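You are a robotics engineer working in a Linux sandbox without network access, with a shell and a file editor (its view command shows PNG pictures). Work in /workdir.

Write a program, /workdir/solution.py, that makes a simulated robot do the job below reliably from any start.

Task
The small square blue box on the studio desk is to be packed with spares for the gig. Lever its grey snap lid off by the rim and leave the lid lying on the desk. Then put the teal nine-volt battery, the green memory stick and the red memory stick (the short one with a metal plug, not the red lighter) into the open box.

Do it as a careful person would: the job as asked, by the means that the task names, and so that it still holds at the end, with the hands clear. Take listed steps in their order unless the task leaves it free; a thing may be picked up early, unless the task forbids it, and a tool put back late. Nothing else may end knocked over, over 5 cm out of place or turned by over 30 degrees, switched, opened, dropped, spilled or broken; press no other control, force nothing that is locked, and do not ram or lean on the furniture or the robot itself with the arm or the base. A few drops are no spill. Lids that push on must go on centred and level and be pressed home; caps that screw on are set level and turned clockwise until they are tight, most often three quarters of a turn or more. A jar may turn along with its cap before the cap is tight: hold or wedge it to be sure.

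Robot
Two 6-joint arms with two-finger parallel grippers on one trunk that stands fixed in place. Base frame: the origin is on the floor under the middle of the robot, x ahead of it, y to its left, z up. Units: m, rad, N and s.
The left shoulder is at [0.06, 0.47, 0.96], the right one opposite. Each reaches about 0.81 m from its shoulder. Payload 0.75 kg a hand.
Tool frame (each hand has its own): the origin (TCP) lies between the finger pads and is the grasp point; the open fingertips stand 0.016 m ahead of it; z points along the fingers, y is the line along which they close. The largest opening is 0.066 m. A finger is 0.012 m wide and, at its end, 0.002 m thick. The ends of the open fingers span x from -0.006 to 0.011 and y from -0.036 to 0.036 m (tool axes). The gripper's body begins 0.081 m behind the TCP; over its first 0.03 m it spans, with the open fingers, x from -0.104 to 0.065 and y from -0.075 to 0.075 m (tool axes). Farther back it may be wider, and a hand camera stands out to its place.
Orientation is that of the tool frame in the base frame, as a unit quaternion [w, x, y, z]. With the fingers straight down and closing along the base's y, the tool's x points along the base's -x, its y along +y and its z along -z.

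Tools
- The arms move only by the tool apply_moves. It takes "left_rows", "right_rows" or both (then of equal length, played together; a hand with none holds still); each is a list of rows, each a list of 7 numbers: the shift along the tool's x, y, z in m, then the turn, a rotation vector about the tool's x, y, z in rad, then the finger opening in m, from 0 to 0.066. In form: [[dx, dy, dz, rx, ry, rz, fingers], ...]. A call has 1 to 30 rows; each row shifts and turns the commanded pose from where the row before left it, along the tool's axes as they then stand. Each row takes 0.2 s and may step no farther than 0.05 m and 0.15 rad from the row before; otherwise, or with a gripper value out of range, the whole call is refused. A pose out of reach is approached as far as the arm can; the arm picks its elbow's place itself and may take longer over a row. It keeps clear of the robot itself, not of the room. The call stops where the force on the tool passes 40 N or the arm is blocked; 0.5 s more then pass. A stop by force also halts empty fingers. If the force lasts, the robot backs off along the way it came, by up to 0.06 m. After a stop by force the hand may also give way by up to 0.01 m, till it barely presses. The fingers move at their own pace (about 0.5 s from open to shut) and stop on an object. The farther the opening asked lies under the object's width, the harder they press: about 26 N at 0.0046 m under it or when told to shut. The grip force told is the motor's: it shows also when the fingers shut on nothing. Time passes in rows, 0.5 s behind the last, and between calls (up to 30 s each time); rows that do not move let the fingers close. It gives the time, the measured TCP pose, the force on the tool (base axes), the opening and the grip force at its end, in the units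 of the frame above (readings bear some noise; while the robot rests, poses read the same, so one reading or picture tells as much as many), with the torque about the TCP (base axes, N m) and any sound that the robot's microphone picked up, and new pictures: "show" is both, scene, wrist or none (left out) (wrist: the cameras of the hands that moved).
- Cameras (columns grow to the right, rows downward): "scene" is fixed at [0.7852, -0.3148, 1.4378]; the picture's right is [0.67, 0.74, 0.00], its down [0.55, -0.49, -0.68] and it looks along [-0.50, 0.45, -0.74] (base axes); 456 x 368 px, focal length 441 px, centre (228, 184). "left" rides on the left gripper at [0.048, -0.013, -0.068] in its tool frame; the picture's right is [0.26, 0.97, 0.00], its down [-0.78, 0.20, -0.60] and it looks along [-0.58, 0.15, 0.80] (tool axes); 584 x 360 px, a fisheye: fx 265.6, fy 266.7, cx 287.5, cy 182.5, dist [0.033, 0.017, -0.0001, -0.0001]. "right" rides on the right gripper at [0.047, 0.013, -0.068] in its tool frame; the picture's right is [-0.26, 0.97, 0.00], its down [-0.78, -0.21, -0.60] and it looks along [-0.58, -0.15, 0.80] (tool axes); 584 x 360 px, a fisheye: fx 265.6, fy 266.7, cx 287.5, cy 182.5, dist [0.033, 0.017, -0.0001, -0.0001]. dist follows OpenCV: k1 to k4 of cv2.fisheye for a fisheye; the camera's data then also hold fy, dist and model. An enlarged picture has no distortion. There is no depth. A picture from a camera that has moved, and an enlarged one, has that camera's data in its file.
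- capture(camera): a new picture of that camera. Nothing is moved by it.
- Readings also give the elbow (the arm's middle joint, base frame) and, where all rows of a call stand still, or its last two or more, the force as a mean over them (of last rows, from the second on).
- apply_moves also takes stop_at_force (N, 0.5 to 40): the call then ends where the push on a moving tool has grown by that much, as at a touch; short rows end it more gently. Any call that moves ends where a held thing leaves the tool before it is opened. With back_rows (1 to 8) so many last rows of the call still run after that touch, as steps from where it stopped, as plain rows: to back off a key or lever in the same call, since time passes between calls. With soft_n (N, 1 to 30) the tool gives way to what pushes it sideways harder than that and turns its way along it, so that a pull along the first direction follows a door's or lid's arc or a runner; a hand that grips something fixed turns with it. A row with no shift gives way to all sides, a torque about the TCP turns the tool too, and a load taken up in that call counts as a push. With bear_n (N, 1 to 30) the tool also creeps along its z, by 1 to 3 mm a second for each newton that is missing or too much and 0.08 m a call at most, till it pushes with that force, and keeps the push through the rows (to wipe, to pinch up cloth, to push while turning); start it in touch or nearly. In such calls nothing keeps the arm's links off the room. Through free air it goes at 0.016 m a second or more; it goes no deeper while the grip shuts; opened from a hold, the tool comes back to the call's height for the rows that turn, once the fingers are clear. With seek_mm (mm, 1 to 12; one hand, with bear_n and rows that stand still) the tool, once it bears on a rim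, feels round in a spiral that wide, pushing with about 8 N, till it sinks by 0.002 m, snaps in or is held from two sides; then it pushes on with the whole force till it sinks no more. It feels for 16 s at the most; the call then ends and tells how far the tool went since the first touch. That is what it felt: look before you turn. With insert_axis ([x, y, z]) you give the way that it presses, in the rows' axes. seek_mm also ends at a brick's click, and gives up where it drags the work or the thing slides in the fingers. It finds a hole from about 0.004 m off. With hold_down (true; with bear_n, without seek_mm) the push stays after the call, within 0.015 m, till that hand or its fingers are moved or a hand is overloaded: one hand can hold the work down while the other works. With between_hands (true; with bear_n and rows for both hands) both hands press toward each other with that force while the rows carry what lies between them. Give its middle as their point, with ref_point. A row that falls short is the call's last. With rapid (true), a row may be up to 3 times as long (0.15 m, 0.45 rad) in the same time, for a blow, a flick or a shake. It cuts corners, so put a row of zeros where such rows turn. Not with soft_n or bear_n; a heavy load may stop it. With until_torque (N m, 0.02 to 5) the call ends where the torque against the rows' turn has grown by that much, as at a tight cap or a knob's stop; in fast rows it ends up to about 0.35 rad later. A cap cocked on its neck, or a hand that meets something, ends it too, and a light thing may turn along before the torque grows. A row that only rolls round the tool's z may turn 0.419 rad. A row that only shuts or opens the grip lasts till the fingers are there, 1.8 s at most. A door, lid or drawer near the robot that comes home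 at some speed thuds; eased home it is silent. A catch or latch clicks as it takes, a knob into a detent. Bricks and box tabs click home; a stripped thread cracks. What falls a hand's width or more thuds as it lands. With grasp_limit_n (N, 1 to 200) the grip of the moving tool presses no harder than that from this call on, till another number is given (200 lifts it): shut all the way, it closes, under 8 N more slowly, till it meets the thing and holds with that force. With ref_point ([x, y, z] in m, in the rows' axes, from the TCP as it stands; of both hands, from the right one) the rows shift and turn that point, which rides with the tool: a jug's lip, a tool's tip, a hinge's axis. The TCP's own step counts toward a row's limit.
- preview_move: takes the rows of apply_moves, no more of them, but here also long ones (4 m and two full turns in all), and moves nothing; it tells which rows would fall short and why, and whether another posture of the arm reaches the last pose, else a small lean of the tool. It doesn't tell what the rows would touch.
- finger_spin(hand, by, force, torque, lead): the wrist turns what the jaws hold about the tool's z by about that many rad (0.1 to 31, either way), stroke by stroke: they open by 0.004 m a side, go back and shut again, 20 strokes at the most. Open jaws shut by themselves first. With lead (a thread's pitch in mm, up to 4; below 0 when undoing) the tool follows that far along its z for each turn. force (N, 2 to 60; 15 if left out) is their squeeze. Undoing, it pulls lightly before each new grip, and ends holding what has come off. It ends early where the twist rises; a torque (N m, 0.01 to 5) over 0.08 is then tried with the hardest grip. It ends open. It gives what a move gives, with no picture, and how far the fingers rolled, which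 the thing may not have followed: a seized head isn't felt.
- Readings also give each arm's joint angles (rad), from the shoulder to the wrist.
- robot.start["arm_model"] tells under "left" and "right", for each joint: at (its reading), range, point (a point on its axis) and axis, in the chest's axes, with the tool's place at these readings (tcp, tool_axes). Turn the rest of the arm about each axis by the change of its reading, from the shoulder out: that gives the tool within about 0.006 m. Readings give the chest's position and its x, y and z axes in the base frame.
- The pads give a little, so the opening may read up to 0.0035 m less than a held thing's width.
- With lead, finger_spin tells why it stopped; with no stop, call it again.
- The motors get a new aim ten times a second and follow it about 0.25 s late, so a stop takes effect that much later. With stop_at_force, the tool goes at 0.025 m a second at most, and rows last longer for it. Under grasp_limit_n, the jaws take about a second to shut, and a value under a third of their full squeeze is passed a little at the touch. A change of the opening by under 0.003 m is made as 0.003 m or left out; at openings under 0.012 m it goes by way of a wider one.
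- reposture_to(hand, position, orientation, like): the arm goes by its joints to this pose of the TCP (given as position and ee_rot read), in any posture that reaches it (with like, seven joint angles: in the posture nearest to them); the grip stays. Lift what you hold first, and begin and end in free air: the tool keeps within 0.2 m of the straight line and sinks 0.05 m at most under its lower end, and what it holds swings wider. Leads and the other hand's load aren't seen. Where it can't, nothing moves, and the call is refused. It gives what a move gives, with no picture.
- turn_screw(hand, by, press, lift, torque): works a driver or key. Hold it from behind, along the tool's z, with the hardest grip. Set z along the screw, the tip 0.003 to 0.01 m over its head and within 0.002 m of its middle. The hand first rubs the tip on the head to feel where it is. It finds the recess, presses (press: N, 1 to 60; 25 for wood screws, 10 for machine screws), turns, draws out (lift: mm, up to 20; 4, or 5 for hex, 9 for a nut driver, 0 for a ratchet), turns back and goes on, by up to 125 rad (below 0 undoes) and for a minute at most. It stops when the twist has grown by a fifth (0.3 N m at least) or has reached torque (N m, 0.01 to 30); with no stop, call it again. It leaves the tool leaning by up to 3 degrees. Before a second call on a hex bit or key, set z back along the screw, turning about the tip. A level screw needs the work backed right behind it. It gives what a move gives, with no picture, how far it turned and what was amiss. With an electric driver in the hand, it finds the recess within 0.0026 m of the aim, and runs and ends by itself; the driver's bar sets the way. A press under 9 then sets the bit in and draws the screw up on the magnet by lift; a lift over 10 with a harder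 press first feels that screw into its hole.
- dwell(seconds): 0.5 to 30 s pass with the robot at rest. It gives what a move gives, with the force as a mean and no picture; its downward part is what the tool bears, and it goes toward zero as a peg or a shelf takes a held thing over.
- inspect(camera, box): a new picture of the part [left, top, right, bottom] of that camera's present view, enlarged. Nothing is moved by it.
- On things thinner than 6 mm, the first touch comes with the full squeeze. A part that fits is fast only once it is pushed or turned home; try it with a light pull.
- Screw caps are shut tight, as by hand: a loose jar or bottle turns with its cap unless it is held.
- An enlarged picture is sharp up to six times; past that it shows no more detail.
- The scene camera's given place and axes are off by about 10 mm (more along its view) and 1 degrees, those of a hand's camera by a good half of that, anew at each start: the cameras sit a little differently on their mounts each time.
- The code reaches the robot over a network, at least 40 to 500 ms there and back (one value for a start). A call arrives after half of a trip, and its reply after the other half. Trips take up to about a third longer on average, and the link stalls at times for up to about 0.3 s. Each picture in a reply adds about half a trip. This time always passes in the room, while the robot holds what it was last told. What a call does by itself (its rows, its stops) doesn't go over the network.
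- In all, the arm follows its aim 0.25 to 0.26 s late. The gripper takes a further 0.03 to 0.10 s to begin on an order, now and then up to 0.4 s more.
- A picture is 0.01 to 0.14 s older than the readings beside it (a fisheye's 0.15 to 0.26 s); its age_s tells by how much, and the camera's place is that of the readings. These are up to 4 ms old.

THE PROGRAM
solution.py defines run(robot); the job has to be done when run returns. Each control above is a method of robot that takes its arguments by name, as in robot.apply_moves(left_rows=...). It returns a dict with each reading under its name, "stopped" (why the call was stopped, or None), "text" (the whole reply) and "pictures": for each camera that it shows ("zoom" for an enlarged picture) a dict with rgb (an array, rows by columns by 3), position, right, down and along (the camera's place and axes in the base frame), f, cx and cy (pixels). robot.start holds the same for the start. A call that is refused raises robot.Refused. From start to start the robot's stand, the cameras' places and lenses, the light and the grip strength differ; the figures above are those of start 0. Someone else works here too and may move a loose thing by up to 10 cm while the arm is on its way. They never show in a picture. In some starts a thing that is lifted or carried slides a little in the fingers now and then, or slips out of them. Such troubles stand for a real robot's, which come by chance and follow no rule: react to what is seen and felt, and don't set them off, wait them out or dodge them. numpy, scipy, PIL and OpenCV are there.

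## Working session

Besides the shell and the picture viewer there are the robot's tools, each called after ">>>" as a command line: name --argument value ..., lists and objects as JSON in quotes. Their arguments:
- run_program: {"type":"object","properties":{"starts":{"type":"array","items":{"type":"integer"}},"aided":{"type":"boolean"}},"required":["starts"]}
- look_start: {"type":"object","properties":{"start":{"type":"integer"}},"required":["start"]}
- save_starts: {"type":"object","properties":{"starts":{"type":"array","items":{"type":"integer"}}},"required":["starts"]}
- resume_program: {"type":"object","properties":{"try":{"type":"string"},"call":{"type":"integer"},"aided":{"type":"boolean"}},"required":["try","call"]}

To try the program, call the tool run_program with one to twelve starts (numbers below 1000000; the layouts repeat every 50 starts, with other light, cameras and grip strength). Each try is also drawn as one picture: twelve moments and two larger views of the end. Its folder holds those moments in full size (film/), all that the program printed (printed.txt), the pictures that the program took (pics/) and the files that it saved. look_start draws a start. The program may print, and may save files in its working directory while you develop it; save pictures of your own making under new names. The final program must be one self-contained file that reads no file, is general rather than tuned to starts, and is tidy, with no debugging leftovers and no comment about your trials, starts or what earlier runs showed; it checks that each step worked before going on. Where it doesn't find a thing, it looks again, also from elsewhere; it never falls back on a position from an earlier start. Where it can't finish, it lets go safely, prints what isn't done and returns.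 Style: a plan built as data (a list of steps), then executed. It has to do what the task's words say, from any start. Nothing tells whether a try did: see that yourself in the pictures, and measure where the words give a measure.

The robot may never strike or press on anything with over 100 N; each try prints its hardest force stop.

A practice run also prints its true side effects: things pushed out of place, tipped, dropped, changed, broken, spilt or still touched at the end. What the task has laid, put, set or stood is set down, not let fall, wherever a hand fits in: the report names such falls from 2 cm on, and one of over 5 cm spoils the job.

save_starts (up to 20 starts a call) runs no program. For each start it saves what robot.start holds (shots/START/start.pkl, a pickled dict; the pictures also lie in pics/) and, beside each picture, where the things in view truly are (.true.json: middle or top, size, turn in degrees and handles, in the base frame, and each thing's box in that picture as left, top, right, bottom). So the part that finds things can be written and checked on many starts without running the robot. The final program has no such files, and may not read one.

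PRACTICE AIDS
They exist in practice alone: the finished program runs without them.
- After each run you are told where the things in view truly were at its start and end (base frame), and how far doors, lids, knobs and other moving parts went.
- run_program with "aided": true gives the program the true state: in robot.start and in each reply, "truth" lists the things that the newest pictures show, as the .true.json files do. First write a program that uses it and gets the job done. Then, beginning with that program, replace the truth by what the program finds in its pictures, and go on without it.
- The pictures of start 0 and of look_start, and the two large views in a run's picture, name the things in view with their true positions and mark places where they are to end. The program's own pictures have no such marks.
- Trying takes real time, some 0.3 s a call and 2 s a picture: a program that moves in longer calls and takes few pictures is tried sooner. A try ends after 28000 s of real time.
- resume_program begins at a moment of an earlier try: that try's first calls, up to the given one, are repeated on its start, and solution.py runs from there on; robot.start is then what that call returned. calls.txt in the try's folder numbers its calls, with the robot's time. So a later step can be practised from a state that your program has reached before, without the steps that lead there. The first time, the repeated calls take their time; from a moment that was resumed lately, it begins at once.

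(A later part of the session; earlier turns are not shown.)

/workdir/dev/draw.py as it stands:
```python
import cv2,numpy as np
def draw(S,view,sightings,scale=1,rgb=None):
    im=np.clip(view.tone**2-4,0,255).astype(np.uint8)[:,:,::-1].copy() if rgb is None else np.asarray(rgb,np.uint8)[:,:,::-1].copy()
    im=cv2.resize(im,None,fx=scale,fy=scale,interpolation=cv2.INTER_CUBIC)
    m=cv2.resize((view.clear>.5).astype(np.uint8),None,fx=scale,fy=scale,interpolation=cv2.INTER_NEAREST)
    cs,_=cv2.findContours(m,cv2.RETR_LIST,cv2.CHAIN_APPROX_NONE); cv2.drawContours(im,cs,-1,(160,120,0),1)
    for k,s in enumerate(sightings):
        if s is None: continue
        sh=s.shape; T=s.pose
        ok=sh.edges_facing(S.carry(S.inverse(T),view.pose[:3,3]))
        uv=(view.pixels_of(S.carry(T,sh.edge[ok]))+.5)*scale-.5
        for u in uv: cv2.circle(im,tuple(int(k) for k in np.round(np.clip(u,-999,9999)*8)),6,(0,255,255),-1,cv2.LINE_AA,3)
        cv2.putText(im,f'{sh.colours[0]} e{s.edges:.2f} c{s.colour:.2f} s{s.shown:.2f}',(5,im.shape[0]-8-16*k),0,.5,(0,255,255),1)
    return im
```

```bash
cd /workdir; cat src/b_robot.py | tail -n +421; cat dev/hook.py; cat dev/tr.sh; cat build.sh
```

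```text
        if box is None:
            del self.known[BOX]
            raise Setback("the box is not where it was")
        scene = self.scene()
        from_afar = self.spot(scene, BOX, box)
        return box, bare_desk([(view, box)] + ([(scene, from_afar)] if from_afar else []))

    # ---- steps: getting ready

    def calibrate(self):
        """Finds where each hand's camera sits, from the fingertips' outlines at several openings."""
        shots = {arm: [] for arm in self.arms}
        for opening, shift in ((0.06, 0.0), (0.045, -0.02), (0.025, -0.02)):
            reply = self.drive({arm: shifted(arm.command, [shift, 0, 0.005]) for arm in self.arms},
                               dict.fromkeys(self.arms, opening), rest=3, pictures=True)
            for arm in self.arms:
                shots[arm].append((View(reply["pictures"][arm.name]), arm.width))
        for arm in self.arms:
            mount, share = fit_mount(shots[arm], inverse(arm.reading) @ shots[arm][-1][0].pose)
            if share < 0.55:
                raise Setback(f"the {arm.name} camera does not show its fingertips clearly")
            arm.mount = mount

    # ---- steps: the lid

    def open_box(self):
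        box, bare = self.survey(self.left)
        if box.shape is SHUT_BOX:
            frames = self.close_in(box)
            self.spring_snap(frames)
            self.lever_up()
            self.lay_lid(frames[self.left], bare)
        self.check_lid()

    def lever_pose(self, arm, frame, out, height):
        """The hand comes from its own side with one finger over the other; the lower tip is at the given place."""
        opening, swing, pitch = (WEDGE_OPENING, 0, LEVER_PITCH) if arm is self.left else (PUSH_OPENING, self.swing, PUSH_PITCH)
        rotation = aimed(-arm.side * (90 - swing), pitch, -90 * arm.side)
        to_upper = rotation[:, 1] * np.sign(rotation[2, 1]) * opening / 2
        return frame @ tips_at(rotation, [0, out * arm.side, height] + to_upper)

    def close_in(self, box):
        """Brings a left fingertip under the near rim and the right ones onto the far rim, looking on the way."""
        for self.swing in range(0, 36, 5):
            if self.right.reaches(self.lever_pose(self.right, squared(box), 0.03, 0.05), 0.075):
                break
        if not all(arm.reaches(self.lever_pose(arm, squared(box), 0.03, 0.05), 0.02) for arm in self.arms):
            raise Setback("the box is out of reach")
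        seen = dict.fromkeys(self.arms, box)
        for k, station in enumerate(LEVER_STATIONS):
            views = self.go({arm: self.lever_pose(arm, squared(seen[arm]), *place)
                             for arm, place in zip(self.arms, station)},
                            {self.left: WEDGE_OPENING, self.right: PUSH_OPENING}, step=0.012 if k else 0.04,
                            pictures=True)
            seen = {arm: self.follow(arm, views[arm], BOX, seen[arm], 0.012 if k else 0.05) for arm in self.arms}
        return {arm: squared(seen[arm]) for arm in self.arms}

    def spring_snap(self, frames):
        """Pushes the far rim in and up, against the finger braced under the near rim, till the snap lets go."""
        left, right = self.arms
        marks = {arm: inverse(frames[arm]) @ self.lever_pose(arm, frames[arm], 0, 0) for arm in self.arms}
        tip = lambda arm: (inverse(frames[arm]) @ arm.tool)[:3, 3] - marks[arm][:3, 3]
        ceiling = max(tip(right)[2], 0.05) + 0.002
        for _ in range(28):
            overhang = 0.071 - tip(left)[1] + tip(right)[1]
            if overhang > LID_BITE - 0.002:
                return
            sprung, commands = overhang > 0.005, {}
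            for arm in self.arms:
                advance = 0.0013 if not sprung else 0.003 if arm is right else 0
                lift = 0.0045 if arm is right and not sprung and tip(arm)[2] < ceiling else 0
                shift = [-0.5 * advance - np.clip(0.3 * tip(arm)[0], -0.001, 0.001), -arm.side * advance, lift]
                commands[arm] = shifted(arm.command, frames[arm][:3, :3] @ shift)
            self.drive(commands, {arm: arm.width for arm in self.arms}, rest=1)
            if max(abs((arm.command - arm.reading)[:3, 3] @ frames[arm][:3, 1]) for arm in self.arms) > 0.016:
                break
        raise Setback("the lid's snap did not let go")

    def lever_up(self):
        """Pinches the freed rim and lifts it, so that the lid swings up about its far edge and comes away."""
        left, right = self.arms
        self.go({right: shifted(right.tool, 0.02 * UP)}, step=0.02)
        self.go({right: backed_off(shifted(right.tool, 0.04 * UP), 0.05)})
        self.set_jaws(left, 0.034)
        self.set_jaws(left, 0.0)
        left.load = Load(LID, None, PINCHED_RIM, LEVER_PITCH, left.tool)
        self.rise(left, 0.108, step=0.008)
        self.check_load(left, BOX_LID)

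    def lay_lid(self, frame, bare):
        """Sets the lid's low edge on a bare spot, lowers the rim on the finger under it and draws that out."""
        left, back = self.left, frame[:3, 1]
        spots = [spot for spot in bare_spots(bare, 0.05, 0.11 * back) if spot @ back > 0.09 or abs(spot @ frame[:3, 0]) > 0.09]
        if not spots:
            raise Setback("there is no room for the lid")
        target = shifted(frame, spots[0])
        out = LID.size[1] / 2 - LID_BITE
        edge_drop = (LID.size[1] - LID_BITE) * np.sin(np.radians(LEVER_PITCH + 3))
        jaws = (WEDGE_OPENING - left.width) / 2 * np.array([np.sin(np.radians(LEVER_PITCH)), -np.cos(np.radians(LEVER_PITCH))])
        over = self.lever_pose(left, target, *([out, 0] + jaws))
        self.go({left: shifted(over, (left.tool[2, 3] - over[2, 3]) * UP)}, step=0.02)
        self.check_load(left, BOX_LID)
        self.go({left: shifted(over, edge_drop * UP)}, step=0.012)
        left.load = None
        self.set_jaws(left, 0.03)
        lowered = self.lever_pose(left, target, out + 0.006, 0.003)
        self.go({left: lowered}, {left: WEDGE_OPENING}, step=0.006)
        self.go({left: shifted(lowered, 0.02 * back)}, step=0.008)
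        self.go({left: shifted(lowered, 0.045 * back + 0.025 * UP)}, step=0.015)
        self.known[BOX_LID] = Sighting(LID, target, 1, 1, 1)
        self.known[BOX] = self.known[BOX]._replace(shape=OPEN_BOX)

    def check_lid(self):
        box, _ = self.survey(self.left)
        lid = self.note(self.left, self.look(self.left)[self.left], BOX_LID)
        if box.shape is not OPEN_BOX or lid is None or abs(lid.pose[2, 3] - box.pose[2, 3]) > 0.012:
            raise Setback("the lid is not lying on the desk")

    # ---- steps: the spares

    def pack(self, thing):
        inside = thing in self.handled and thing not in self.known and self.look_into_box(self.left, thing)
        if not inside:
            if self.packer(thing) is None:
                self.pass_over(thing)
            arm, grip = self.packer(thing) or (None, None)
            if arm is None:
                raise Setback(f"no hand reaches both the {thing.name} and the box")
            self.pick(arm, thing, grip)
            self.lower_into_box(arm, thing)
            inside = self.look_into_box(arm, thing)
        if not inside:
            raise Setback(f"the {thing.name} is not seen in the box")
        self.bed += thing.shapes[0].size[2]
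        self.to_pack.remove(thing)

    def packer(self, thing):
        box, item = self.find(BOX), self.find(thing)
        options = [(arm, packing_grip(arm, item, box)) for arm in self.arms]
        return max((option for option in options if option[1]), key=lambda option: option[1].pitch, default=None)

    def pick(self, arm, thing, grip):
        item = self.known[thing]
        width, azimuth = item.shape.size[0 if crosswise(grip) else 1], heading(item.pose) + grip.angle
        opening = min(width + 0.022, FULL_OPENING)
        self.take_turn(arm)
        for distance, tolerance in ((0.11, 0.035), (0.06, 0.02), (0.028, 0.012), (0, 0.008)):
            goal = backed_off(grip_pose(item, grip), distance)
            view = self.go({arm: goal}, {arm: opening}, step=0.04 if distance > 0.1 else 0.012,
                           within=None if distance else 0.003, pictures=True)[arm]
            item = self.follow(arm, view, thing, item, tolerance)
            grip = grip._replace(angle=grip.angle + 180 * round(wrapped(azimuth - heading(item.pose) - grip.angle) / 180))
        in_tool = inverse(arm.tool) @ item.pose @ pose(yawed(wrapped(grip.angle, 90)))
        self.set_jaws(arm, 0.0)
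        self.handled.add(thing)
        del self.known[thing]
        if not arm.holds(width):
            raise Setback(f"the fingers missed the {thing.name}")
        arm.load = Load(item.shape, shifted(in_tool, [0, -carry(in_tool, item.shape.middle)[1], 0]), width, grip.pitch,
                        arm.tool)
        self.rise(arm, max(0.082, arm.tool[2, 3] - self.desk + 0.025), step=0.015)
        self.check_load(arm, thing)

    def check_load(self, arm, thing, view=None):
        """Makes sure that the thing is still held, sees how it lies in the fingers and masks it in the view."""
        if not arm.holds(arm.load.width):
            raise Setback(f"the {thing.name} slipped out of the fingers")
        if view:
            seen = best_sighting(view, arm.load.shape, [arm.tool @ arm.load.in_tool] * 3, IN_HAND)
            if plausible(seen):
                arm.load = arm.load._replace(in_tool=inverse(arm.tool) @ seen.pose)
            view.hide(arm.load.shape.solids(arm.tool @ arm.load.in_tool, 0.002))

    def let_go(self, arm):
        self.set_jaws(arm, min(arm.load.width + 0.007, FULL_OPENING))
        left_at = Sighting(arm.load.shape, arm.tool @ arm.load.in_tool, 1, 1, 1)
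        arm.load = None
        self.rise(arm, 0.09)
        return left_at

    def pass_over(self, thing):
        """One hand moves the thing to a bare spot from which a hand can pack it."""
        box, bare = self.survey(self.left)
        options = [(arm, relay(arm, other, self.find(thing), box, bare)) for arm, other in (self.arms, self.arms[::-1])]
        if not any(plan for _, plan in options):
            raise Setback(f"the {thing.name} cannot be brought within reach")
        arm, (_, grip, place, azimuth, pitch) = max((o for o in options if o[1]), key=lambda option: option[1][0])
        self.pick(arm, thing, grip)
        goal = lambda: resting(arm.load, aimed(azimuth, pitch), np.r_[place[:2], self.desk])
        view = self.go({arm: shifted(goal(), 0.06 * UP)}, step=0.025, pictures=True)[arm]
        self.check_load(arm, thing, view)
        self.go({arm: shifted(goal(), 0.02 * UP)}, step=0.012)
        self.go({arm: goal()}, step=0.008, within=0.003)
        self.check_load(arm, thing)
        left_at = self.let_go(arm)
        self.known[thing] = left_at._replace(pose=upright(left_at.pose))

    def lower_into_box(self, arm, thing):
        box, depth = self.known[BOX], RIM - self.bed
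        for distance, tolerance in ((0.035, 0.04), (0, 0.012)):
            goal = box.pose @ packing_pose(arm, arm.load, box.pose, self.bed)
            view = self.go({arm: backed_off(shifted(goal, (depth + 0.012) * UP), distance)},
                           step=0.025 if distance else 0.012, pictures=True)[arm]
            self.check_load(arm, thing, view)
            box = self.follow(arm, view, BOX, box, tolerance)
        goal = box.pose @ packing_pose(arm, arm.load, box.pose, self.bed)
        self.go({arm: shifted(goal, (depth + 0.002) * UP)}, step=0.008, within=0.0025)
        self.go({arm: goal}, step=0.008, within=0.003)
        self.check_load(arm, thing)
        self.let_go(arm)

    def look_into_box(self, arm, thing):
        """The thing as a hand sees it inside the box, below the rim; or None."""
        place = self.find(BOX).pose[:3, 3]
        azimuth = arm.bearing(place)
        tool = tips_at(aimed(azimuth, max(arm.steepest(place + 0.04 * UP, azimuth), 50)), place + 0.085 * UP)
        self.take_turn(arm)
        view = self.go({arm: shifted(tool, yawed(azimuth) @ [-0.015, 0, 0])}, {arm: 0.062}, pictures=True)[arm]
        box = self.follow(arm, view, BOX, self.known[BOX], 0.04).pose
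        view.hide(near_walls(box, view.pose[:3, 3]))
        guesses = [box @ pose(yawed(yaw), self.bed * UP) for yaw in range(0, 360, 45)]
        seen = max((best_sighting(view, shape, guesses, IN_BOX) for shape in thing.shapes), key=worth)
        middle = carry(inverse(box) @ seen.pose, seen.shape.middle)
        return seen if plausible(seen) and abs(middle[:2]).max() < INNER_HALF and -0.01 < middle[2] < RIM + 0.005 else None

    # ---- after a setback

    def recover(self):
        """Puts back what is still held and draws the hands out from wherever they are."""
        for arm in self.arms:
            if arm.load and arm.holds(arm.load.width):
                self.rise(arm, 0.085)
                self.go({arm: shifted(arm.load.taken_at, 0.04 * UP)}, step=0.025)
                self.go({arm: arm.load.taken_at}, step=0.008, within=0.004)
                self.set_jaws(arm, arm.load.width + 0.007)
            arm.load = None
        sideways = [arm for arm in self.arms if arm.tool[2, 3] < self.desk + 0.1 and abs(arm.tool[2, 1]) > 0.5]
        if sideways:
            self.drive({arm: arm.reading for arm in sideways}, {arm: max(arm.opening, 0.04) for arm in sideways}, rest=2)
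            self.go({arm: shifted(arm.tool, 0.045 * arm.tool[:3, 2] * [-1, -1, -0.3]) for arm in sideways}, step=0.015)
        for arm in self.arms:
            self.rise(arm, 0.13)


Step = namedtuple("Step", "what action things")
TRIES = 5
PLAN = [
    Step("find where the hand cameras sit", Job.calibrate, ()),
    Step("lever the lid off and lay it on the desk", Job.open_box, ()),
    Step("put the battery into the box", Job.pack, (NINE_VOLT,)),
    Step("put the green memory stick into the box", Job.pack, (GREEN,)),
    Step("put the red memory stick into the box", Job.pack, (RED,)),
    Step("take the hands clear", Job.park, ()),
]


def attempt(job, what, action, things=()):
    try:
        action(job, *things)
        return True
    except (Setback, job.robot.Refused) as setback:
        print(f"{what}: {setback}")
        return False


def carry_out(job, step):
    for _ in range(TRIES):
        if attempt(job, *step):
            return True
        any(attempt(job, "draw back", Job.recover) for _ in range(3))
    return False


def run(robot):
    job = Job(robot)
    for k, step in enumerate(PLAN):
        if not carry_out(job, step):
            attempt(job, *PLAN[-1])
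            print("Not done:", "; ".join(left.what for left in PLAN[k:-1]))
            return
    print("Done.")


# ======== development hook
import sys as _sys, pickle as _pk, time as _tm
_sys.path.insert(0,'/workdir/dev')
from draw import draw as _draw
np.set_printoptions(precision=1,suppress=True,linewidth=200)
class _NS: pass
_S=_NS(); _S.carry=carry; _S.inverse=inverse
_log=open('trace.txt','w'); _st=dict(n=0,k=0,truth='')
def _p(*a): print(f"[{_st['n']}]",*a,file=_log,flush=True)
def _i(v): return ','.join(f'{k*1e3:.0f}' for k in v)
class _Robot:
    def __init__(s,r): s.r=r; s.start=r.start; s.Refused=r.Refused
    def __getattr__(s,name):
        def f(**kw):
            r=getattr(s.r,name)(**kw); _st['n']+=1
            if r.get('heard') or r.get('stopped'): _p('   HEARD',r.get('heard'),r.get('stopped'))
            if r.get('truth'):
                ts=[f"{t['name'].split()[-1]} {np.round(np.array(t['centre'])*1e3).astype(int).tolist()} y{t['yaw']:.0f} t{t['tilt']}" for t in r['truth'] if t['name'][:4] in('ear ','nine','memo')]
                new=[t for t in ts if t not in _st['truth']]
                if new: _p('      TRUE',' | '.join(new)); _st['truth']=ts
            return r
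        return f
def _wrap(name):
    f=getattr(Job,name)
    def g(self,*a,**k):
        _p('==',name,*[getattr(x,'name',x if isinstance(x,Grip) else '') for x in a]); return f(self,*a,**k)
    setattr(Job,name,g)
for _n in 'survey close_in spring_snap lever_up lay_lid check_lid pick let_go pass_over lower_into_box look_into_box recover'.split():
    if hasattr(Job,_n): _wrap(_n)
_drive=Job.drive
def _d(self,commands,*a,**k):
    r={}
    try: r=_drive(self,commands,*a,**k); return r
    except Setback as e: _p('   STOP',e); raise
    finally: _p('  ',' '.join(f"{x.name[0]} {_i(x.reading[:3,3])} lag {_i((x.reading-x.command)[:3,3])} w{x.width*1e3:.1f} f{x.squeeze:.0f}" for x in commands))
Job.drive=_d
_go=Job.go
def _g(self,goals,*a,**k):
    r=_go(self,goals,*a,**k)
    _p('      err',*[_i((x.tool-g)[:3,3]) for x,g in goals.items()])
    return r
Job.go=_g
_bs=best_sighting
def best_sighting(view,shape,guesses,spread):
    s=_bs(view,shape,guesses,spread); _st['k']+=1
    name=[k for k,v in globals().items() if v is shape][0]
    tag=f"v{_st['n']:03d}_{_st['k']:03d}_{name}"
    if s is not None:
        _p(f"      {tag} {'near' if spread is NEAR else 'hand' if spread is IN_HAND else 'inbox' if spread is IN_BOX else 'wide'} e{s.edges:.2f} c{s.colour:.2f} s{s.shown:.2f} at {_i(s.pose[:3,3])} yaw{heading(s.pose):.0f} lean{lean(s.pose):.0f} d {_i((s.pose-guesses[0])[:3,3])}")
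    cv2.imwrite(tag+'.jpg',_draw(_S,view,[s],1,view.rgb),[cv2.IMWRITE_JPEG_QUALITY,88])
    _pk.dump(dict(pic=view.pic,pose=view.pose,clear=view.clear>.5,shape=name,guesses=guesses,spread=tuple(spread),got=s and s[1:]),open(tag+'.pkl','wb'))
    return s
_vi=View.__init__
def _v(self,picture): _vi(self,picture); self.rgb=picture['rgb']; self.pic=picture
View.__init__=_v
_fm=fit_mount
def fit_mount(shots,nominal):
    T,q=_fm(shots,nominal); _p('   mount',(T-nominal)[:3,3]*1e3,round(q,2)); return T,q
_bd=bare_desk
def bare_desk(s):
    b=_bd(s); _st['k']+=1
    ims=[np.clip(v.sample(np.asarray(v.rgb,np.float32),v.pixels_of(x.pose[:3,3]+DESK_PATCH))*v.sample(v.clear,v.pixels_of(x.pose[:3,3]+DESK_PATCH))[...,None],0,255).astype(np.uint8)[:,:,::-1] for v,x in s]
    cv2.imwrite(f"bare{_st['n']:03d}.png",np.hstack([cv2.cvtColor((b*255).astype(np.uint8),cv2.COLOR_GRAY2BGR)]+ims)); return b
_run=run
def run(robot):
    t=_tm.process_time(); _run(_Robot(robot)); _p('cpu',_tm.process_time()-t)
#!/bin/bash
# tr.sh RUN from to width : compact trace
f=$(ls -d /workdir/runs/$1*|head -1)/trace.txt
awk -v a=${2:-0} -v b=${3:-9999} '{n=substr($1,2)+0} n>=a&&n<=b' $f | sed -e 's/  */ /g' -e 's/\[ /[/g' -e 's/ \]/]/g' -e 's/, /,/g' | awk '{ if ($2=="err") {$1=""; printf "%s", $0} else if ($2=="TRUE") {$1="";$2=""; printf "\n  T%s", $0} else printf "\n%s",$0 } END{print ""}' | sed -E 's/^\[[0-9]+\] v([0-9]+_[0-9]+)_/ v\1 /' | cut -c1-${4:-200}
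#!/bin/bash
cd /workdir; cat src/a_vision.py src/b_robot.py > solution.py; [ "$1" = clean ] || cat dev/hook.py >> solution.py; python3 -m py_compile solution.py && wc -l solution.py
```

```bash
cd /workdir; ls runs | tail -5; dev/tr.sh 041_start1 0 90 220 | grep -v -e wide | head -150
```

```text
040_start1
040_start2
041_start0
041_start1
041_start3

  T  box [490,130,771] y-90 t0 | battery [530,-90,792] y-90 t0 | stick [476,-30,787] y-90 t0 | stick [566,-20,787] y-90 t0 | lid [490,130,803] y-90 t0
[1] l 412,285,1018 lag -0,-0,-4 w59.8 f0 r 330,-128,1009 lag -1,-1,-2 w59.8 f0
[2] l 396,284,1020 lag 3,-1,-7 w44.9 f0 r 312,-127,1009 lag 2,1,-6 w44.9 f0
[3] l 376,283,1027 lag 3,-2,-6 w25.2 f0 r 294,-125,1014 lag 4,3,-6 w25.2 f0
[3] mount [-0.9 -1.5 -5.3] 0.87
[3] mount [0.7 -0.3 -2.1] 0.94
[3] == survey left
[5] r 299,-301,990 lag 1,2,-1 w25.2 f0 err -1,-1,-0
[6] l 444,112,958 lag 1,2,4 w50.0 f0 err 1,0,1
[7] l 412,175,959 lag 1,-3,-7 w59.8 f0 err 2,-3,1
 v007_009 SHUT_BOX near e0.97 c0.98 s1.00 at 494,156,743 yaw6 lean3 d 4,8,-8
 v008_010 SHUT_BOX near e0.98 c0.92 s1.00 at 504,111,748 yaw1 lean1 d 6,-32,2
[8] == close_in 
[9] l 495,230,882 lag -1,-2,1 w44.9 f0 r 502,62,882 lag -2,-1,1 w18.0 f0 err 3,0,-3 -2,0,-1
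 v009_012 SHUT_BOX near e0.40 c0.64 s1.00 at 485,113,748 yaw5 lean2 d -13,-30,2
 v009_015 SHUT_BOX near e0.92 c0.78 s0.86 at 494,128,744 yaw5 lean5 d -4,-15,-3
[10] l 479,186,839 lag -3,1,5 w44.9 f0 r 489,68,847 lag 2,1,8 w18.0 f0 err -2,-2,2 -0,1,1
 v010_016 SHUT_BOX near e0.90 c0.89 s0.93 at 476,123,741 yaw-2 lean2 d 0,1,-3
 v010_017 SHUT_BOX near e1.00 c0.90 s0.82 at 483,133,749 yaw5 lean2 d -2,-1,1
[11] l 479,167,816 lag -2,1,5 w44.9 f0 r 484,81,826 lag 1,-4,1 w18.0 f0 err -2,-2,2 1,-1,-1
 v011_018 SHUT_BOX near e0.91 c0.78 s0.87 at 477,120,744 yaw-2 lean0 d 1,0,1
 v011_019 SHUT_BOX near e0.96 c0.90 s0.78 at 481,135,750 yaw5 lean0 d 1,1,1
  T  box [491,132,771] y-90 t0 | lid [491,132,803] y-90 t0
[12] l 480,161,808 lag -1,4,3 w44.9 f0 r 486,90,818 lag 2,-1,4 w18.4 f0 err -0,1,-0 2,2,4
 v012_020 SHUT_BOX near e0.85 c0.77 s0.82 at 478,121,743 yaw-2 lean0 d 1,2,-1
 v012_021 SHUT_BOX near e0.90 c0.89 s0.77 at 482,137,750 yaw5 lean0 d 1,2,0
[12] == spring_snap 
[13] l 480,160,808 lag -1,4,3 w44.9 f0 r 485,91,818 lag 3,-2,-0 w18.4 f1
  T  box [490,132,771] y-90 t0 | lid [490,132,803] y-90 t0
[14] l 481,160,807 lag -0,5,2 w45.2 f0 r 485,91,818 lag 3,-3,-5 w18.4 f1
[15] l 481,159,807 lag 1,6,2 w45.2 f0 r 484,91,818 lag 4,-4,-9 w18.4 f1
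  T  box [490,132,771] y-91 t0 | lid [490,132,803] y-91 t0
[16] l 482,159,807 lag 2,7,2 w45.2 f0 r 484,91,818 lag 4,-6,-14 w18.4 f1
[17] l 482,158,806 lag 3,8,1 w45.2 f1 r 483,91,819 lag 4,-7,-18 w18.4 f1
  T  box [489,131,771] y-91 t1 | lid [490,131,804] y-91 t1
[18] l 482,158,806 lag 4,8,1 w45.2 f1 r 482,91,820 lag 4,-8,-21 w18.4 f1
  T  box [489,130,772] y-92 t2 | lid [489,131,804] y-92 t2
[19] l 483,157,806 lag 5,9,1 w45.6 f1 r 482,91,821 lag 4,-9,-25 w18.4 f2
  T  box [490,130,773] y-91 t3 | lid [490,132,805] y-91 t3
[20] l 483,157,806 lag 6,10,1 w45.6 f1 r 483,92,822 lag 5,-10,-23 w18.4 f1
  T  box [490,130,774] y-91 t5 | lid [490,133,806] y-91 t5
[21] l 483,157,805 lag 8,12,-0 w45.6 f1 r 484,92,824 lag 6,-11,-21 w18.4 f1
  T  box [491,130,775] y-90 t6 | lid [491,133,807] y-90 t6
[22] l 483,157,805 lag 9,13,-0 w45.6 f2 r 484,93,826 lag 7,-11,-19 w18.4 f1
  T  box [490,129,777] y-90 t10 | lid [490,135,808] y-90 t10
[23] l 482,157,804 lag 9,14,-2 w45.6 f2 r 485,95,830 lag 8,-11,-16 w18.7 f2
  T  box [490,129,777] y-91 t11 | lid [490,135,809] y-91 t11
[24] l 482,157,803 lag 9,15,-2 w45.6 f2 r 486,95,830 lag 10,-12,-15 w18.7 f2
  T  box [490,129,778] y-91 t12 | lid [490,135,809] y-91 t12
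[25] l 482,156,803 lag 10,16,-2 w45.9 f3 r 486,95,831 lag 11,-13,-14 w18.7 f2
[26] l 482,156,803 lag 11,17,-2 w46.2 f3 r 486,96,832 lag 13,-14,-14 w18.7 f2
[26] == recover
[27] HEARD pop None
  T  box [489,131,771] y-92 t0 | lid [489,131,804] y-102 t0
[27] l 482,158,804 lag 1,2,0 w44.9 f0 r 484,96,832 lag -2,1,0 w39.8 f0
[28] l 486,199,810 lag -0,2,-12 w44.9 f0 r 466,67,841 lag -4,-1,-20 w39.8 f0 err 3,3,-1 -1,-0,-0
[29] l 490,199,882 lag -1,3,-16 w44.9 f0 err 4,0,1
[30] r 468,68,882 lag -3,-1,-24 w39.8 f0 err 1,1,1
[30] == survey left
[31] r 300,-298,992 lag 1,4,-1 w39.8 f0 err 0,2,2
[32] l 402,169,952 lag 1,5,-2 w59.8 f0 err 0,2,-5
 v032_022 SHUT_BOX near e0.25 c0.66 s1.00 at 522,155,741 yaw5 lean7 d 40,18,-9
 v033_025 SHUT_BOX near e0.62 c0.95 s1.00 at 508,112,756 yaw0 lean11 d 11,-41,5
[33] == close_in 
[34] l 511,240,890 lag -0,1,1 w44.9 f0 r 484,69,886 lag -3,-5,-0 w17.7 f0 err 2,1,1 -3,-3,-2
 v034_027 SHUT_BOX near e0.41 c0.84 s1.00 at 475,125,747 yaw1 lean5 d -22,-28,-5
[34] == recover
[34] == survey left
[36] r 300,-298,992 lag 2,3,-1 w17.7 f0 err 0,2,0
[37] l 442,112,958 lag 2,4,2 w50.0 f0 err 3,0,0
[38] l 408,168,954 lag 1,3,-9 w59.8 f0 err -1,2,0
 v038_035 SHUT_BOX near e0.76 c0.95 s0.92 at 496,139,750 yaw-5 lean1 d 7,3,3
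 v039_036 SHUT_BOX near e0.73 c0.87 s1.00 at 502,113,749 yaw-10 lean1 d 5,-30,-1
[39] == close_in 
[40] l 511,232,888 lag 0,2,3 w44.9 f0 r 486,61,885 lag -1,-2,1 w17.7 f0 err 3,3,0 -1,-0,-2
 v040_038 SHUT_BOX near e0.43 c0.81 s0.95 at 473,120,754 yaw-1 lean2 d -24,-23,4
[40] == recover
[40] == survey left
[42] l 301,300,989 lag 3,2,-2 w44.9 f0 err 1,-0,-1
[43] r 397,-107,958 lag 1,2,-11 w49.6 f0 err 1,3,1
[44] r 301,-300,992 lag 3,3,-1 w49.6 f0 err 1,0,0
[45] l 381,179,957 lag 0,7,2 w59.8 f0 err 0,4,-1
 v045_046 SHUT_BOX near e0.71 c0.95 s0.91 at 500,155,755 yaw-6 lean1 d 39,9,3
 v046_047 SHUT_BOX near e0.60 c0.94 s1.00 at 510,113,758 yaw-1 lean9 d 12,-38,4
[46] == close_in 
[47] l 514,240,891 lag -0,2,2 w44.9 f0 r 486,68,892 lag -0,-3,3 w17.7 f0 err 4,3,-1 -1,-2,0
 v047_049 SHUT_BOX near e0.42 c0.82 s0.95 at 471,126,747 yaw-4 lean1 d -27,-24,-8
 v047_052 SHUT_BOX near e0.67 c0.58 s0.91 at 489,133,750 yaw-5 lean1 d -9,-17,-5
[48] l 499,186,830 lag 2,4,1 w44.9 f0 r 481,69,849 lag 4,0,8 w17.7 f0 err 2,1,-1 1,0,-1
 v048_055 SHUT_BOX near e0.70 c0.95 s0.96 at 478,127,740 yaw-13 lean2 d -1,6,2
 v048_056 SHUT_BOX near e0.69 c0.74 s0.77 at 483,134,750 yaw-6 lean3 d -5,-1,-1
[49] l 488,172,813 lag 3,2,6 w44.9 f0 r 471,85,828 lag 0,-3,3 w17.7 f0 err -2,0,-0 -2,0,-1
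 v049_059 SHUT_BOX near e0.64 c0.86 s0.86 at 478,124,743 yaw-13 lean1 d 1,0,1
 v049_062 SHUT_BOX near e0.71 c0.75 s0.78 at 481,137,751 yaw-6 lean2 d 2,2,-0
  T  box [489,132,771] y-92 t0 | lid [489,133,805] y-102 t1
[50] l 485,165,804 lag 1,3,4 w44.9 f0 r 472,94,820 lag 3,-3,7 w18.0 f0 err -3,2,-3 1,1,3
 v050_065 SHUT_BOX near e0.59 c0.84 s0.82 at 478,126,744 yaw-11 lean1 d 1,2,1
 v050_068 SHUT_BOX near e0.65 c0.77 s0.79 at 478,140,751 yaw-6 lean1 d 1,2,-0
[50] == spring_snap 
  T  box [490,133,771] y-92 t0 | lid [490,133,805] y-103 t0
[51] l 484,164,803 lag 0,3,3 w44.9 f0 r 471,95,820 lag 3,-3,2 w18.0 f0
  T  box [492,133,771] y-94 t0 | lid [492,133,804] y-111 t0
[52] l 484,164,802 lag 0,4,3 w44.9 f0 r 470,96,820 lag 2,-3,-1 w17.7 f0
  T  box [497,130,771] y-94 t0 | lid [497,131,804] y-119 t0
[53] l 484,162,802 lag 0,4,2 w44.9 f0 r 470,97,822 lag 1,-4,-4 w17.7 f0
  T  box [501,129,771] y-93 t0 | lid [501,129,804] y-124 t0
[54] l 484,160,802 lag 0,4,2 w44.9 f0 r 470,98,824 lag 1,-3,-2 w17.7 f0
  T  box [505,128,771] y-91 t0 | lid [505,128,804] y-129 t0
[55] l 484,159,802 lag -0,4,2 w44.9 f0 r 471,100,827 lag 2,-3,1 w17.7 f0
  T  box [508,126,771] y-90 t0 | lid [508,127,804] y-134 t0
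[56] l 483,157,802 lag -1,3,2 w44.9 f0 r 471,102,829 lag 2,-2,3 w17.7 f0
  T  box [510,126,771] y-89 t0 | lid [510,126,804] y-136 t0
[57] l 484,157,802 lag -1,3,2 w44.9 f0 r 470,105,829 lag 1,-2,3 w17.7 f0
  T  box [513,126,771] y-88 t0 | lid [513,126,804] y-136 t0
[58] l 484,157,802 lag -1,3,2 w44.9 f0 r 470,108,830 lag 2,-2,4 w17.7 f0
[58] == lever_up
[59] r 471,110,852 lag -0,-5,-28 w17.7 f0 err 1,2,2
[60] r 447,83,932 lag 3,-0,-17 w17.7 f0 err 2,2,8
  T  box [513,123,771] y-87 t0 | lid [514,123,804] y-136 t0
[61] l 486,156,803 lag 0,2,3 w34.0 f0
  T  box [519,112,771] y-95 t0 | lid [519,111,804] y-149 t0
[62] l 487,155,806 lag 2,1,6 w0.0 f20
[63] l 488,155,857 lag -4,3,-18 w0.0 f20 err 0,0,-2
[63] == recover
[64] l 487,155,881 lag -4,3,-18 w0.0 f20 err -0,0,0
[64] == survey left
[65] r 302,-299,995 lag 3,2,1 w17.7 f0 err 2,1,4
[66] l 399,172,959 lag -1,5,-14 w60.5 f0 err 0,2,2
 v066_071 SHUT_BOX near e0.30 c0.01 s0.79 at 507,128,751 yaw5 lean1 d 28,-11,-0
[66] == recover
[67] l 299,303,991 lag 2,-0,-3 w60.5 f0 err -1,3,-0
[67] cpu 46.945982547
```

```bash
cd /workdir; ls runs/041_start1* | head -30; ls runs/041_start1*/film
```

```text
bare008.png
bare033.png
bare039.png
bare046.png
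calls.txt
film
film.png
pics
printed.txt
solution.py
trace.txt
v004_001_SHUT_BOX.jpg
v004_001_SHUT_BOX.pkl
v004_002_OPEN_BOX.jpg
v004_002_OPEN_BOX.pkl
v006_003_SHUT_BOX.jpg
v006_003_SHUT_BOX.pkl
v006_004_OPEN_BOX.jpg
v006_004_OPEN_BOX.pkl
v006_005_RED_STICK.jpg
v006_005_RED_STICK.pkl
v006_006_GREEN_STICK.jpg
v006_006_GREEN_STICK.pkl
v006_007_BATTERY.jpg
v006_007_BATTERY.pkl
v006_008_BATTERY_ON_EDGE.jpg
v006_008_BATTERY_ON_EDGE.pkl
v007_009_SHUT_BOX.jpg
v007_009_SHUT_BOX.pkl
v008_010_SHUT_BOX.jpg
00_0s.png
01_7s.png
02_28s.png
03_39s.png
04_57s.png
05_65s.png
06_84s.png
07_91s.png
08_106s.png
09_127s.png
10_150s.png
11_162s.png
```

View /workdir/runs/041_start1/film.png

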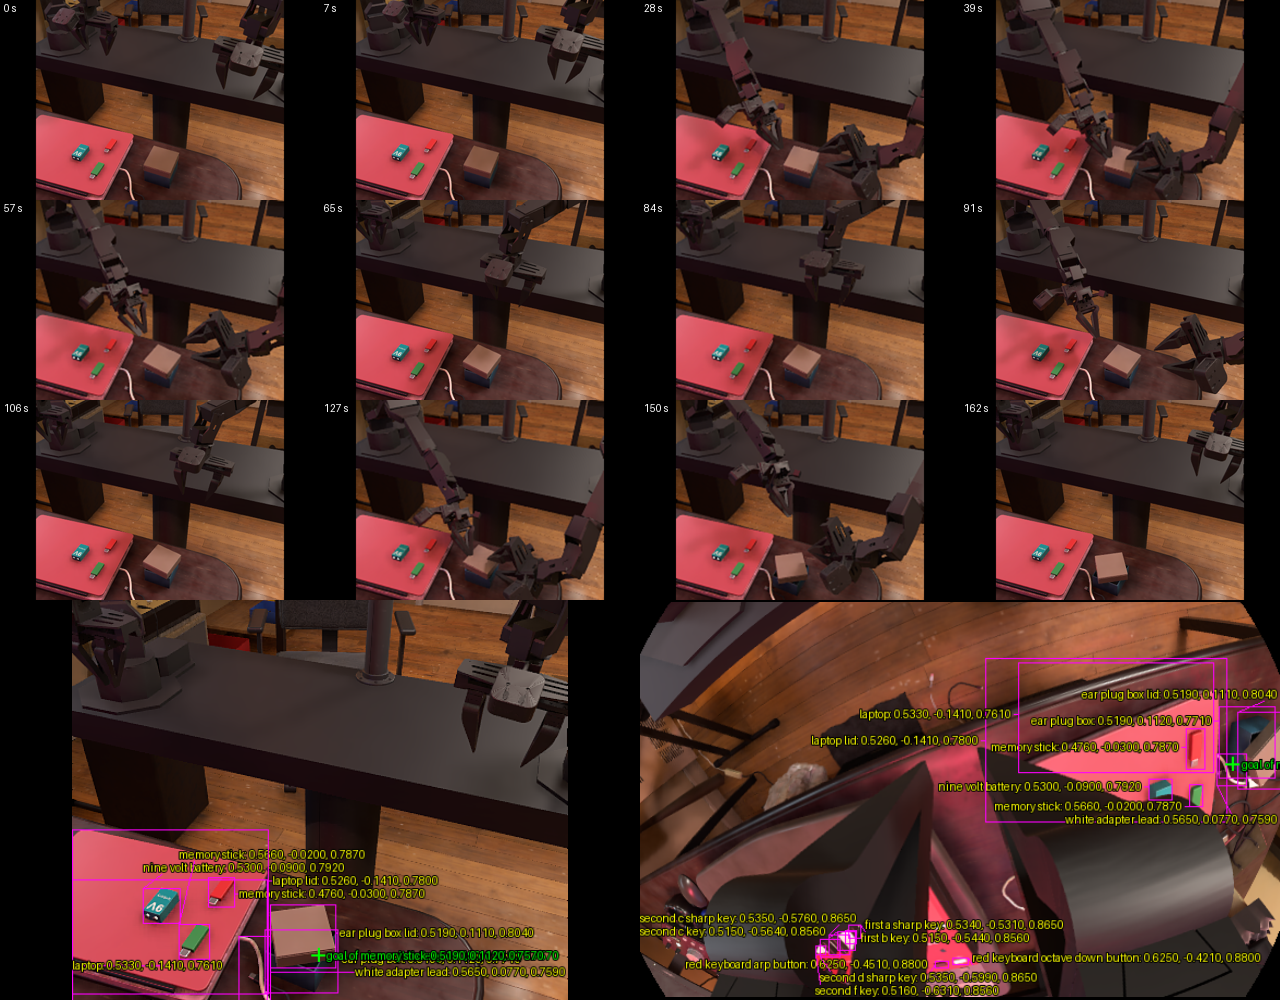

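```bash
cd /workdir; dev/tr.sh 041_start3 8 32 220 | grep -v -e wide | head -60; dev/tr.sh 041_start0 8 32 220 | grep -v -e wide | head -60
```

```text
 v008_010 SHUT_BOX near e0.97 c0.98 s1.00 at 439,123,765 yaw-0 lean1 d -3,-6,16
[8] == close_in 
[9] l 452,215,888 lag -2,-3,4 w45.1 f0 r 435,46,887 lag -1,-4,4 w17.9 f0 err 3,-1,2 -4,-2,1
 v009_012 SHUT_BOX near e0.97 c0.95 s1.00 at 428,122,749 yaw-4 lean2 d -13,-8,-0
 v009_013 SHUT_BOX near e0.99 c0.96 s0.99 at 442,132,750 yaw-3 lean3 d 0,3,2
[10] l 438,190,842 lag 3,-1,8 w45.1 f0 r 445,62,847 lag -3,0,3 w17.9 f0 err 2,-3,4 0,0,-1
 v010_014 SHUT_BOX near e0.95 c0.93 s0.95 at 429,125,747 yaw-4 lean0 d -1,-1,1
 v010_015 SHUT_BOX near e0.99 c0.94 s0.96 at 446,128,748 yaw-3 lean0 d -2,-1,-0
[11] l 435,176,814 lag 0,4,1 w45.1 f0 r 445,77,827 lag 0,-2,5 w17.9 f0 err -0,2,-2 1,1,1
 v011_016 SHUT_BOX near e0.89 c0.84 s0.89 at 431,124,748 yaw-4 lean0 d 1,-1,1
 v011_017 SHUT_BOX near e0.97 c0.94 s0.89 at 446,128,749 yaw-3 lean0 d -0,-0,0
[12] l 436,163,811 lag -1,1,3 w45.1 f0 r 444,82,817 lag 0,-2,8 w18.2 f1 err -0,-1,-0 -0,-0,3
 v012_018 SHUT_BOX near e0.81 c0.86 s0.83 at 431,124,747 yaw-4 lean0 d 1,-0,-0
 v012_019 SHUT_BOX near e0.95 c0.95 s0.86 at 445,128,749 yaw-3 lean0 d -0,-0,-0
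[12] == spring_snap 
  T  box [440,131,771] y-90 t0 | lid [440,131,803] y-90 t0
[13] l 436,162,811 lag -0,1,3 w45.1 f0 r 443,83,818 lag 0,-2,4 w17.9 f0
  T  box [440,130,771] y-90 t0 | lid [440,130,803] y-90 t0
[14] l 436,162,811 lag 0,2,2 w45.1 f0 r 443,83,818 lag 1,-4,-1 w18.2 f0
[15] l 436,161,811 lag 1,3,2 w45.1 f0 r 443,83,818 lag 1,-5,-5 w18.2 f1
[16] l 436,161,811 lag 2,4,2 w45.1 f1 r 443,83,818 lag 2,-7,-10 w18.2 f1
  T  box [440,129,771] y-90 t0 | lid [440,129,803] y-90 t0
[17] l 436,160,811 lag 3,5,2 w45.1 f0 r 442,83,818 lag 2,-8,-14 w18.2 f1
  T  box [440,129,771] y-91 t1 | lid [440,129,804] y-91 t1
[18] l 436,160,810 lag 3,5,2 w45.4 f1 r 443,83,819 lag 2,-9,-17 w18.2 f1
  T  box [440,128,771] y-91 t1
[19] l 437,159,810 lag 5,6,2 w45.4 f2 r 443,83,819 lag 2,-10,-21 w18.6 f1
  T  box [441,128,772] y-91 t3 | lid [441,130,805] y-91 t3
[20] l 437,159,810 lag 6,7,1 w45.4 f1 r 444,84,821 lag 4,-11,-19 w18.6 f1
[21] HEARD pop None
  T  box [441,120,771] y-90 t0 | lid [442,137,804] y-94 t1
[21] l 433,152,811 lag 2,1,2 w45.1 f0 r 438,91,826 lag -2,-5,-15 w17.9 f0
[21] == lever_up
  T  lid [441,137,804] y-93 t1
[22] r 436,92,845 lag -4,-4,-28 w17.9 f0 err -2,1,-1
  T  lid [441,136,804] y-93 t1
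[23] r 423,56,920 lag -1,-0,-17 w17.9 f0 err 0,-1,2
  T  box [441,115,771] y-89 t0 | lid [441,130,805] y-93 t3
[24] l 431,152,810 lag 1,1,1 w33.9 f0
  T  box [441,114,771] y-89 t0 | lid [442,126,808] y-92 t9
[25] l 432,150,814 lag 2,-1,5 w26.9 f33
  T  box [439,124,771] y-88 t0 | lid [441,129,837] y-90 t32
[26] l 430,151,851 lag -1,1,-12 w19.2 f33 err -2,1,-6
[26] == lay_lid 
  T  lid [453,241,835] y-90 t37
[27] l 443,260,851 lag 2,-2,-9 w18.2 f33 err 1,-2,-0
  T  lid [450,243,781] y-91 t38
[28] l 441,262,799 lag -2,-2,5 w18.2 f33 err -1,0,1
  T  lid [451,246,778] y-91 t31
[29] l 442,263,796 lag -0,-1,3 w30.1 f0
  T  lid [450,250,768] y-91 t11
[30] l 440,261,778 lag -1,0,4 w45.1 f0 err -2,-1,0
  T  lid [451,252,764] y-92 t6
[31] l 444,278,778 lag -1,-5,4 w44.8 f0 err 1,-4,0
  T  lid [451,253,761] y-92 t0
[32] l 444,306,799 lag -2,-3,-10 w45.1 f0 err -2,-0,-4
[32] == check_lid
[32] == survey left

 v008_010 SHUT_BOX near e0.93 c0.85 s1.00 at 484,89,749 yaw0 lean0 d -7,-2,2
[8] == close_in 
[9] l 486,178,880 lag -1,-1,3 w45.0 f0 r 491,9,885 lag -3,-2,3 w18.0 f0 err -3,1,-5 -2,-0,1
 v009_012 SHUT_BOX near e0.96 c0.98 s1.00 at 498,76,761 yaw1 lean3 d 7,-15,14
 v009_013 SHUT_BOX near e0.96 c0.95 s0.93 at 485,84,741 yaw2 lean1 d -6,-7,-6
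[10] l 502,149,848 lag -2,2,2 w45.0 f0 r 485,21,841 lag -0,-1,3 w18.0 f0 err 0,1,-1 1,1,-1
 v010_014 SHUT_BOX near e0.93 c0.95 s0.95 at 501,82,757 yaw1 lean0 d 1,0,0
 v010_015 SHUT_BOX near e0.91 c0.95 s0.90 at 482,86,743 yaw2 lean0 d -1,-1,-0
[11] l 502,131,828 lag -1,1,4 w45.0 f0 r 483,35,821 lag -0,-2,4 w18.0 f0 err -1,-0,0 1,1,1
 v011_016 SHUT_BOX near e0.93 c0.89 s0.90 at 500,83,756 yaw1 lean0 d -1,1,-1
 v011_017 SHUT_BOX near e0.94 c0.96 s0.90 at 482,86,743 yaw2 lean0 d -0,-0,0
[12] l 502,122,821 lag -1,1,4 w45.0 f0 r 484,40,812 lag -0,-2,8 w18.3 f0 err -0,-1,-0 1,1,4
 v012_018 SHUT_BOX near e0.90 c0.90 s0.82 at 501,83,757 yaw1 lean0 d 0,0,-0
 v012_019 SHUT_BOX near e0.90 c0.96 s0.85 at 483,86,744 yaw2 lean0 d 1,0,0
[12] == spring_snap 
  T  box [490,81,771] y-90 t0 | lid [490,81,803] y-90 t0
[13] l 502,120,821 lag -1,1,4 w45.0 f0 r 484,40,812 lag 1,-3,3 w18.3 f1
[14] l 502,120,821 lag -1,1,4 w45.0 f0 r 484,40,811 lag 2,-4,-2 w18.6 f2
  T  box [490,80,771] y-90 t0 | lid [490,80,803] y-90 t0
[15] l 502,119,820 lag 0,2,4 w45.0 f1 r 484,40,811 lag 2,-5,-6 w18.9 f2
[16] l 502,119,820 lag 1,4,3 w45.3 f0 r 483,40,812 lag 3,-7,-10 w18.3 f2
  T  box [489,80,771] y-90 t0 | lid [489,80,803] y-90 t0
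[17] l 503,118,820 lag 1,4,3 w45.3 f1 r 483,40,812 lag 3,-9,-14 w18.3 f1
  T  box [488,79,771] y-91 t0 | lid [488,79,803] y-91 t0
[18] l 503,118,820 lag 2,5,3 w45.3 f1 r 482,39,812 lag 2,-10,-19 w18.3 f1
  T  box [488,78,771] y-91 t0 | lid [488,78,803] y-91 t0
[19] l 503,117,820 lag 3,6,3 w45.3 f1 r 480,39,812 lag 1,-12,-23 w18.6 f1
  T  box [487,78,771] y-92 t1 | lid [487,79,804] y-92 t1
[20] l 503,117,820 lag 4,7,3 w45.6 f1 r 480,39,813 lag 1,-13,-27 w18.6 f1
  T  box [488,77,775] y-92 t6 | lid [488,80,807] y-92 t6
[21] l 504,117,820 lag 5,8,3 w45.6 f1 r 481,41,819 lag 1,-13,-25 w18.3 f1
  T  box [489,77,776] y-91 t9 | lid [489,81,808] y-91 t9
[22] l 504,117,819 lag 7,9,2 w45.6 f1 r 482,42,822 lag 2,-12,-22 w18.3 f1
  T  box [489,76,777] y-91 t11 | lid [490,82,809] y-91 t11
[23] l 505,117,819 lag 8,10,2 w45.6 f3 r 483,43,824 lag 4,-13,-20 w18.6 f2
[24] HEARD pop None
  T  box [487,66,771] y-89 t0 | lid [486,89,806] y-93 t5
[24] l 497,105,820 lag 2,-0,3 w45.0 f0 r 476,52,828 lag -3,-5,-17 w18.0 f0
[24] == lever_up
  T  box [487,65,771] y-89 t0
[25] r 476,53,851 lag -3,-5,-23 w18.0 f0 err 0,1,3
  T  lid [486,89,806] y-92 t5
[26] r 453,18,922 lag -4,1,-16 w18.0 f0 err -5,-1,-2
  T  box [487,62,771] y-89 t0 | lid [485,83,807] y-92 t7
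[27] l 496,105,819 lag 1,-0,2 w34.1 f0
  T  box [488,60,771] y-89 t0 | lid [487,79,811] y-92 t14
[28] l 498,103,826 lag 2,-2,9 w27.3 f26
  T  box [489,78,771] y-89 t0 | lid [487,87,829] y-91 t40
[29] l 497,103,849 lag -2,-1,-14 w15.2 f26 err -1,0,-2
[29] == lay_lid 
  T  lid [494,207,830] y-92 t40
[30] l 504,221,851 lag -1,-2,-10 w15.2 f26 err 1,-1,2
  T  lid [491,208,783] y-94 t40
[31] l 502,222,804 lag -2,-2,4 w15.2 f26 err -1,0,-1
  T  lid [491,210,780] y-92 t35
[32] l 503,222,804 lag -1,-2,4 w30.1 f0
```

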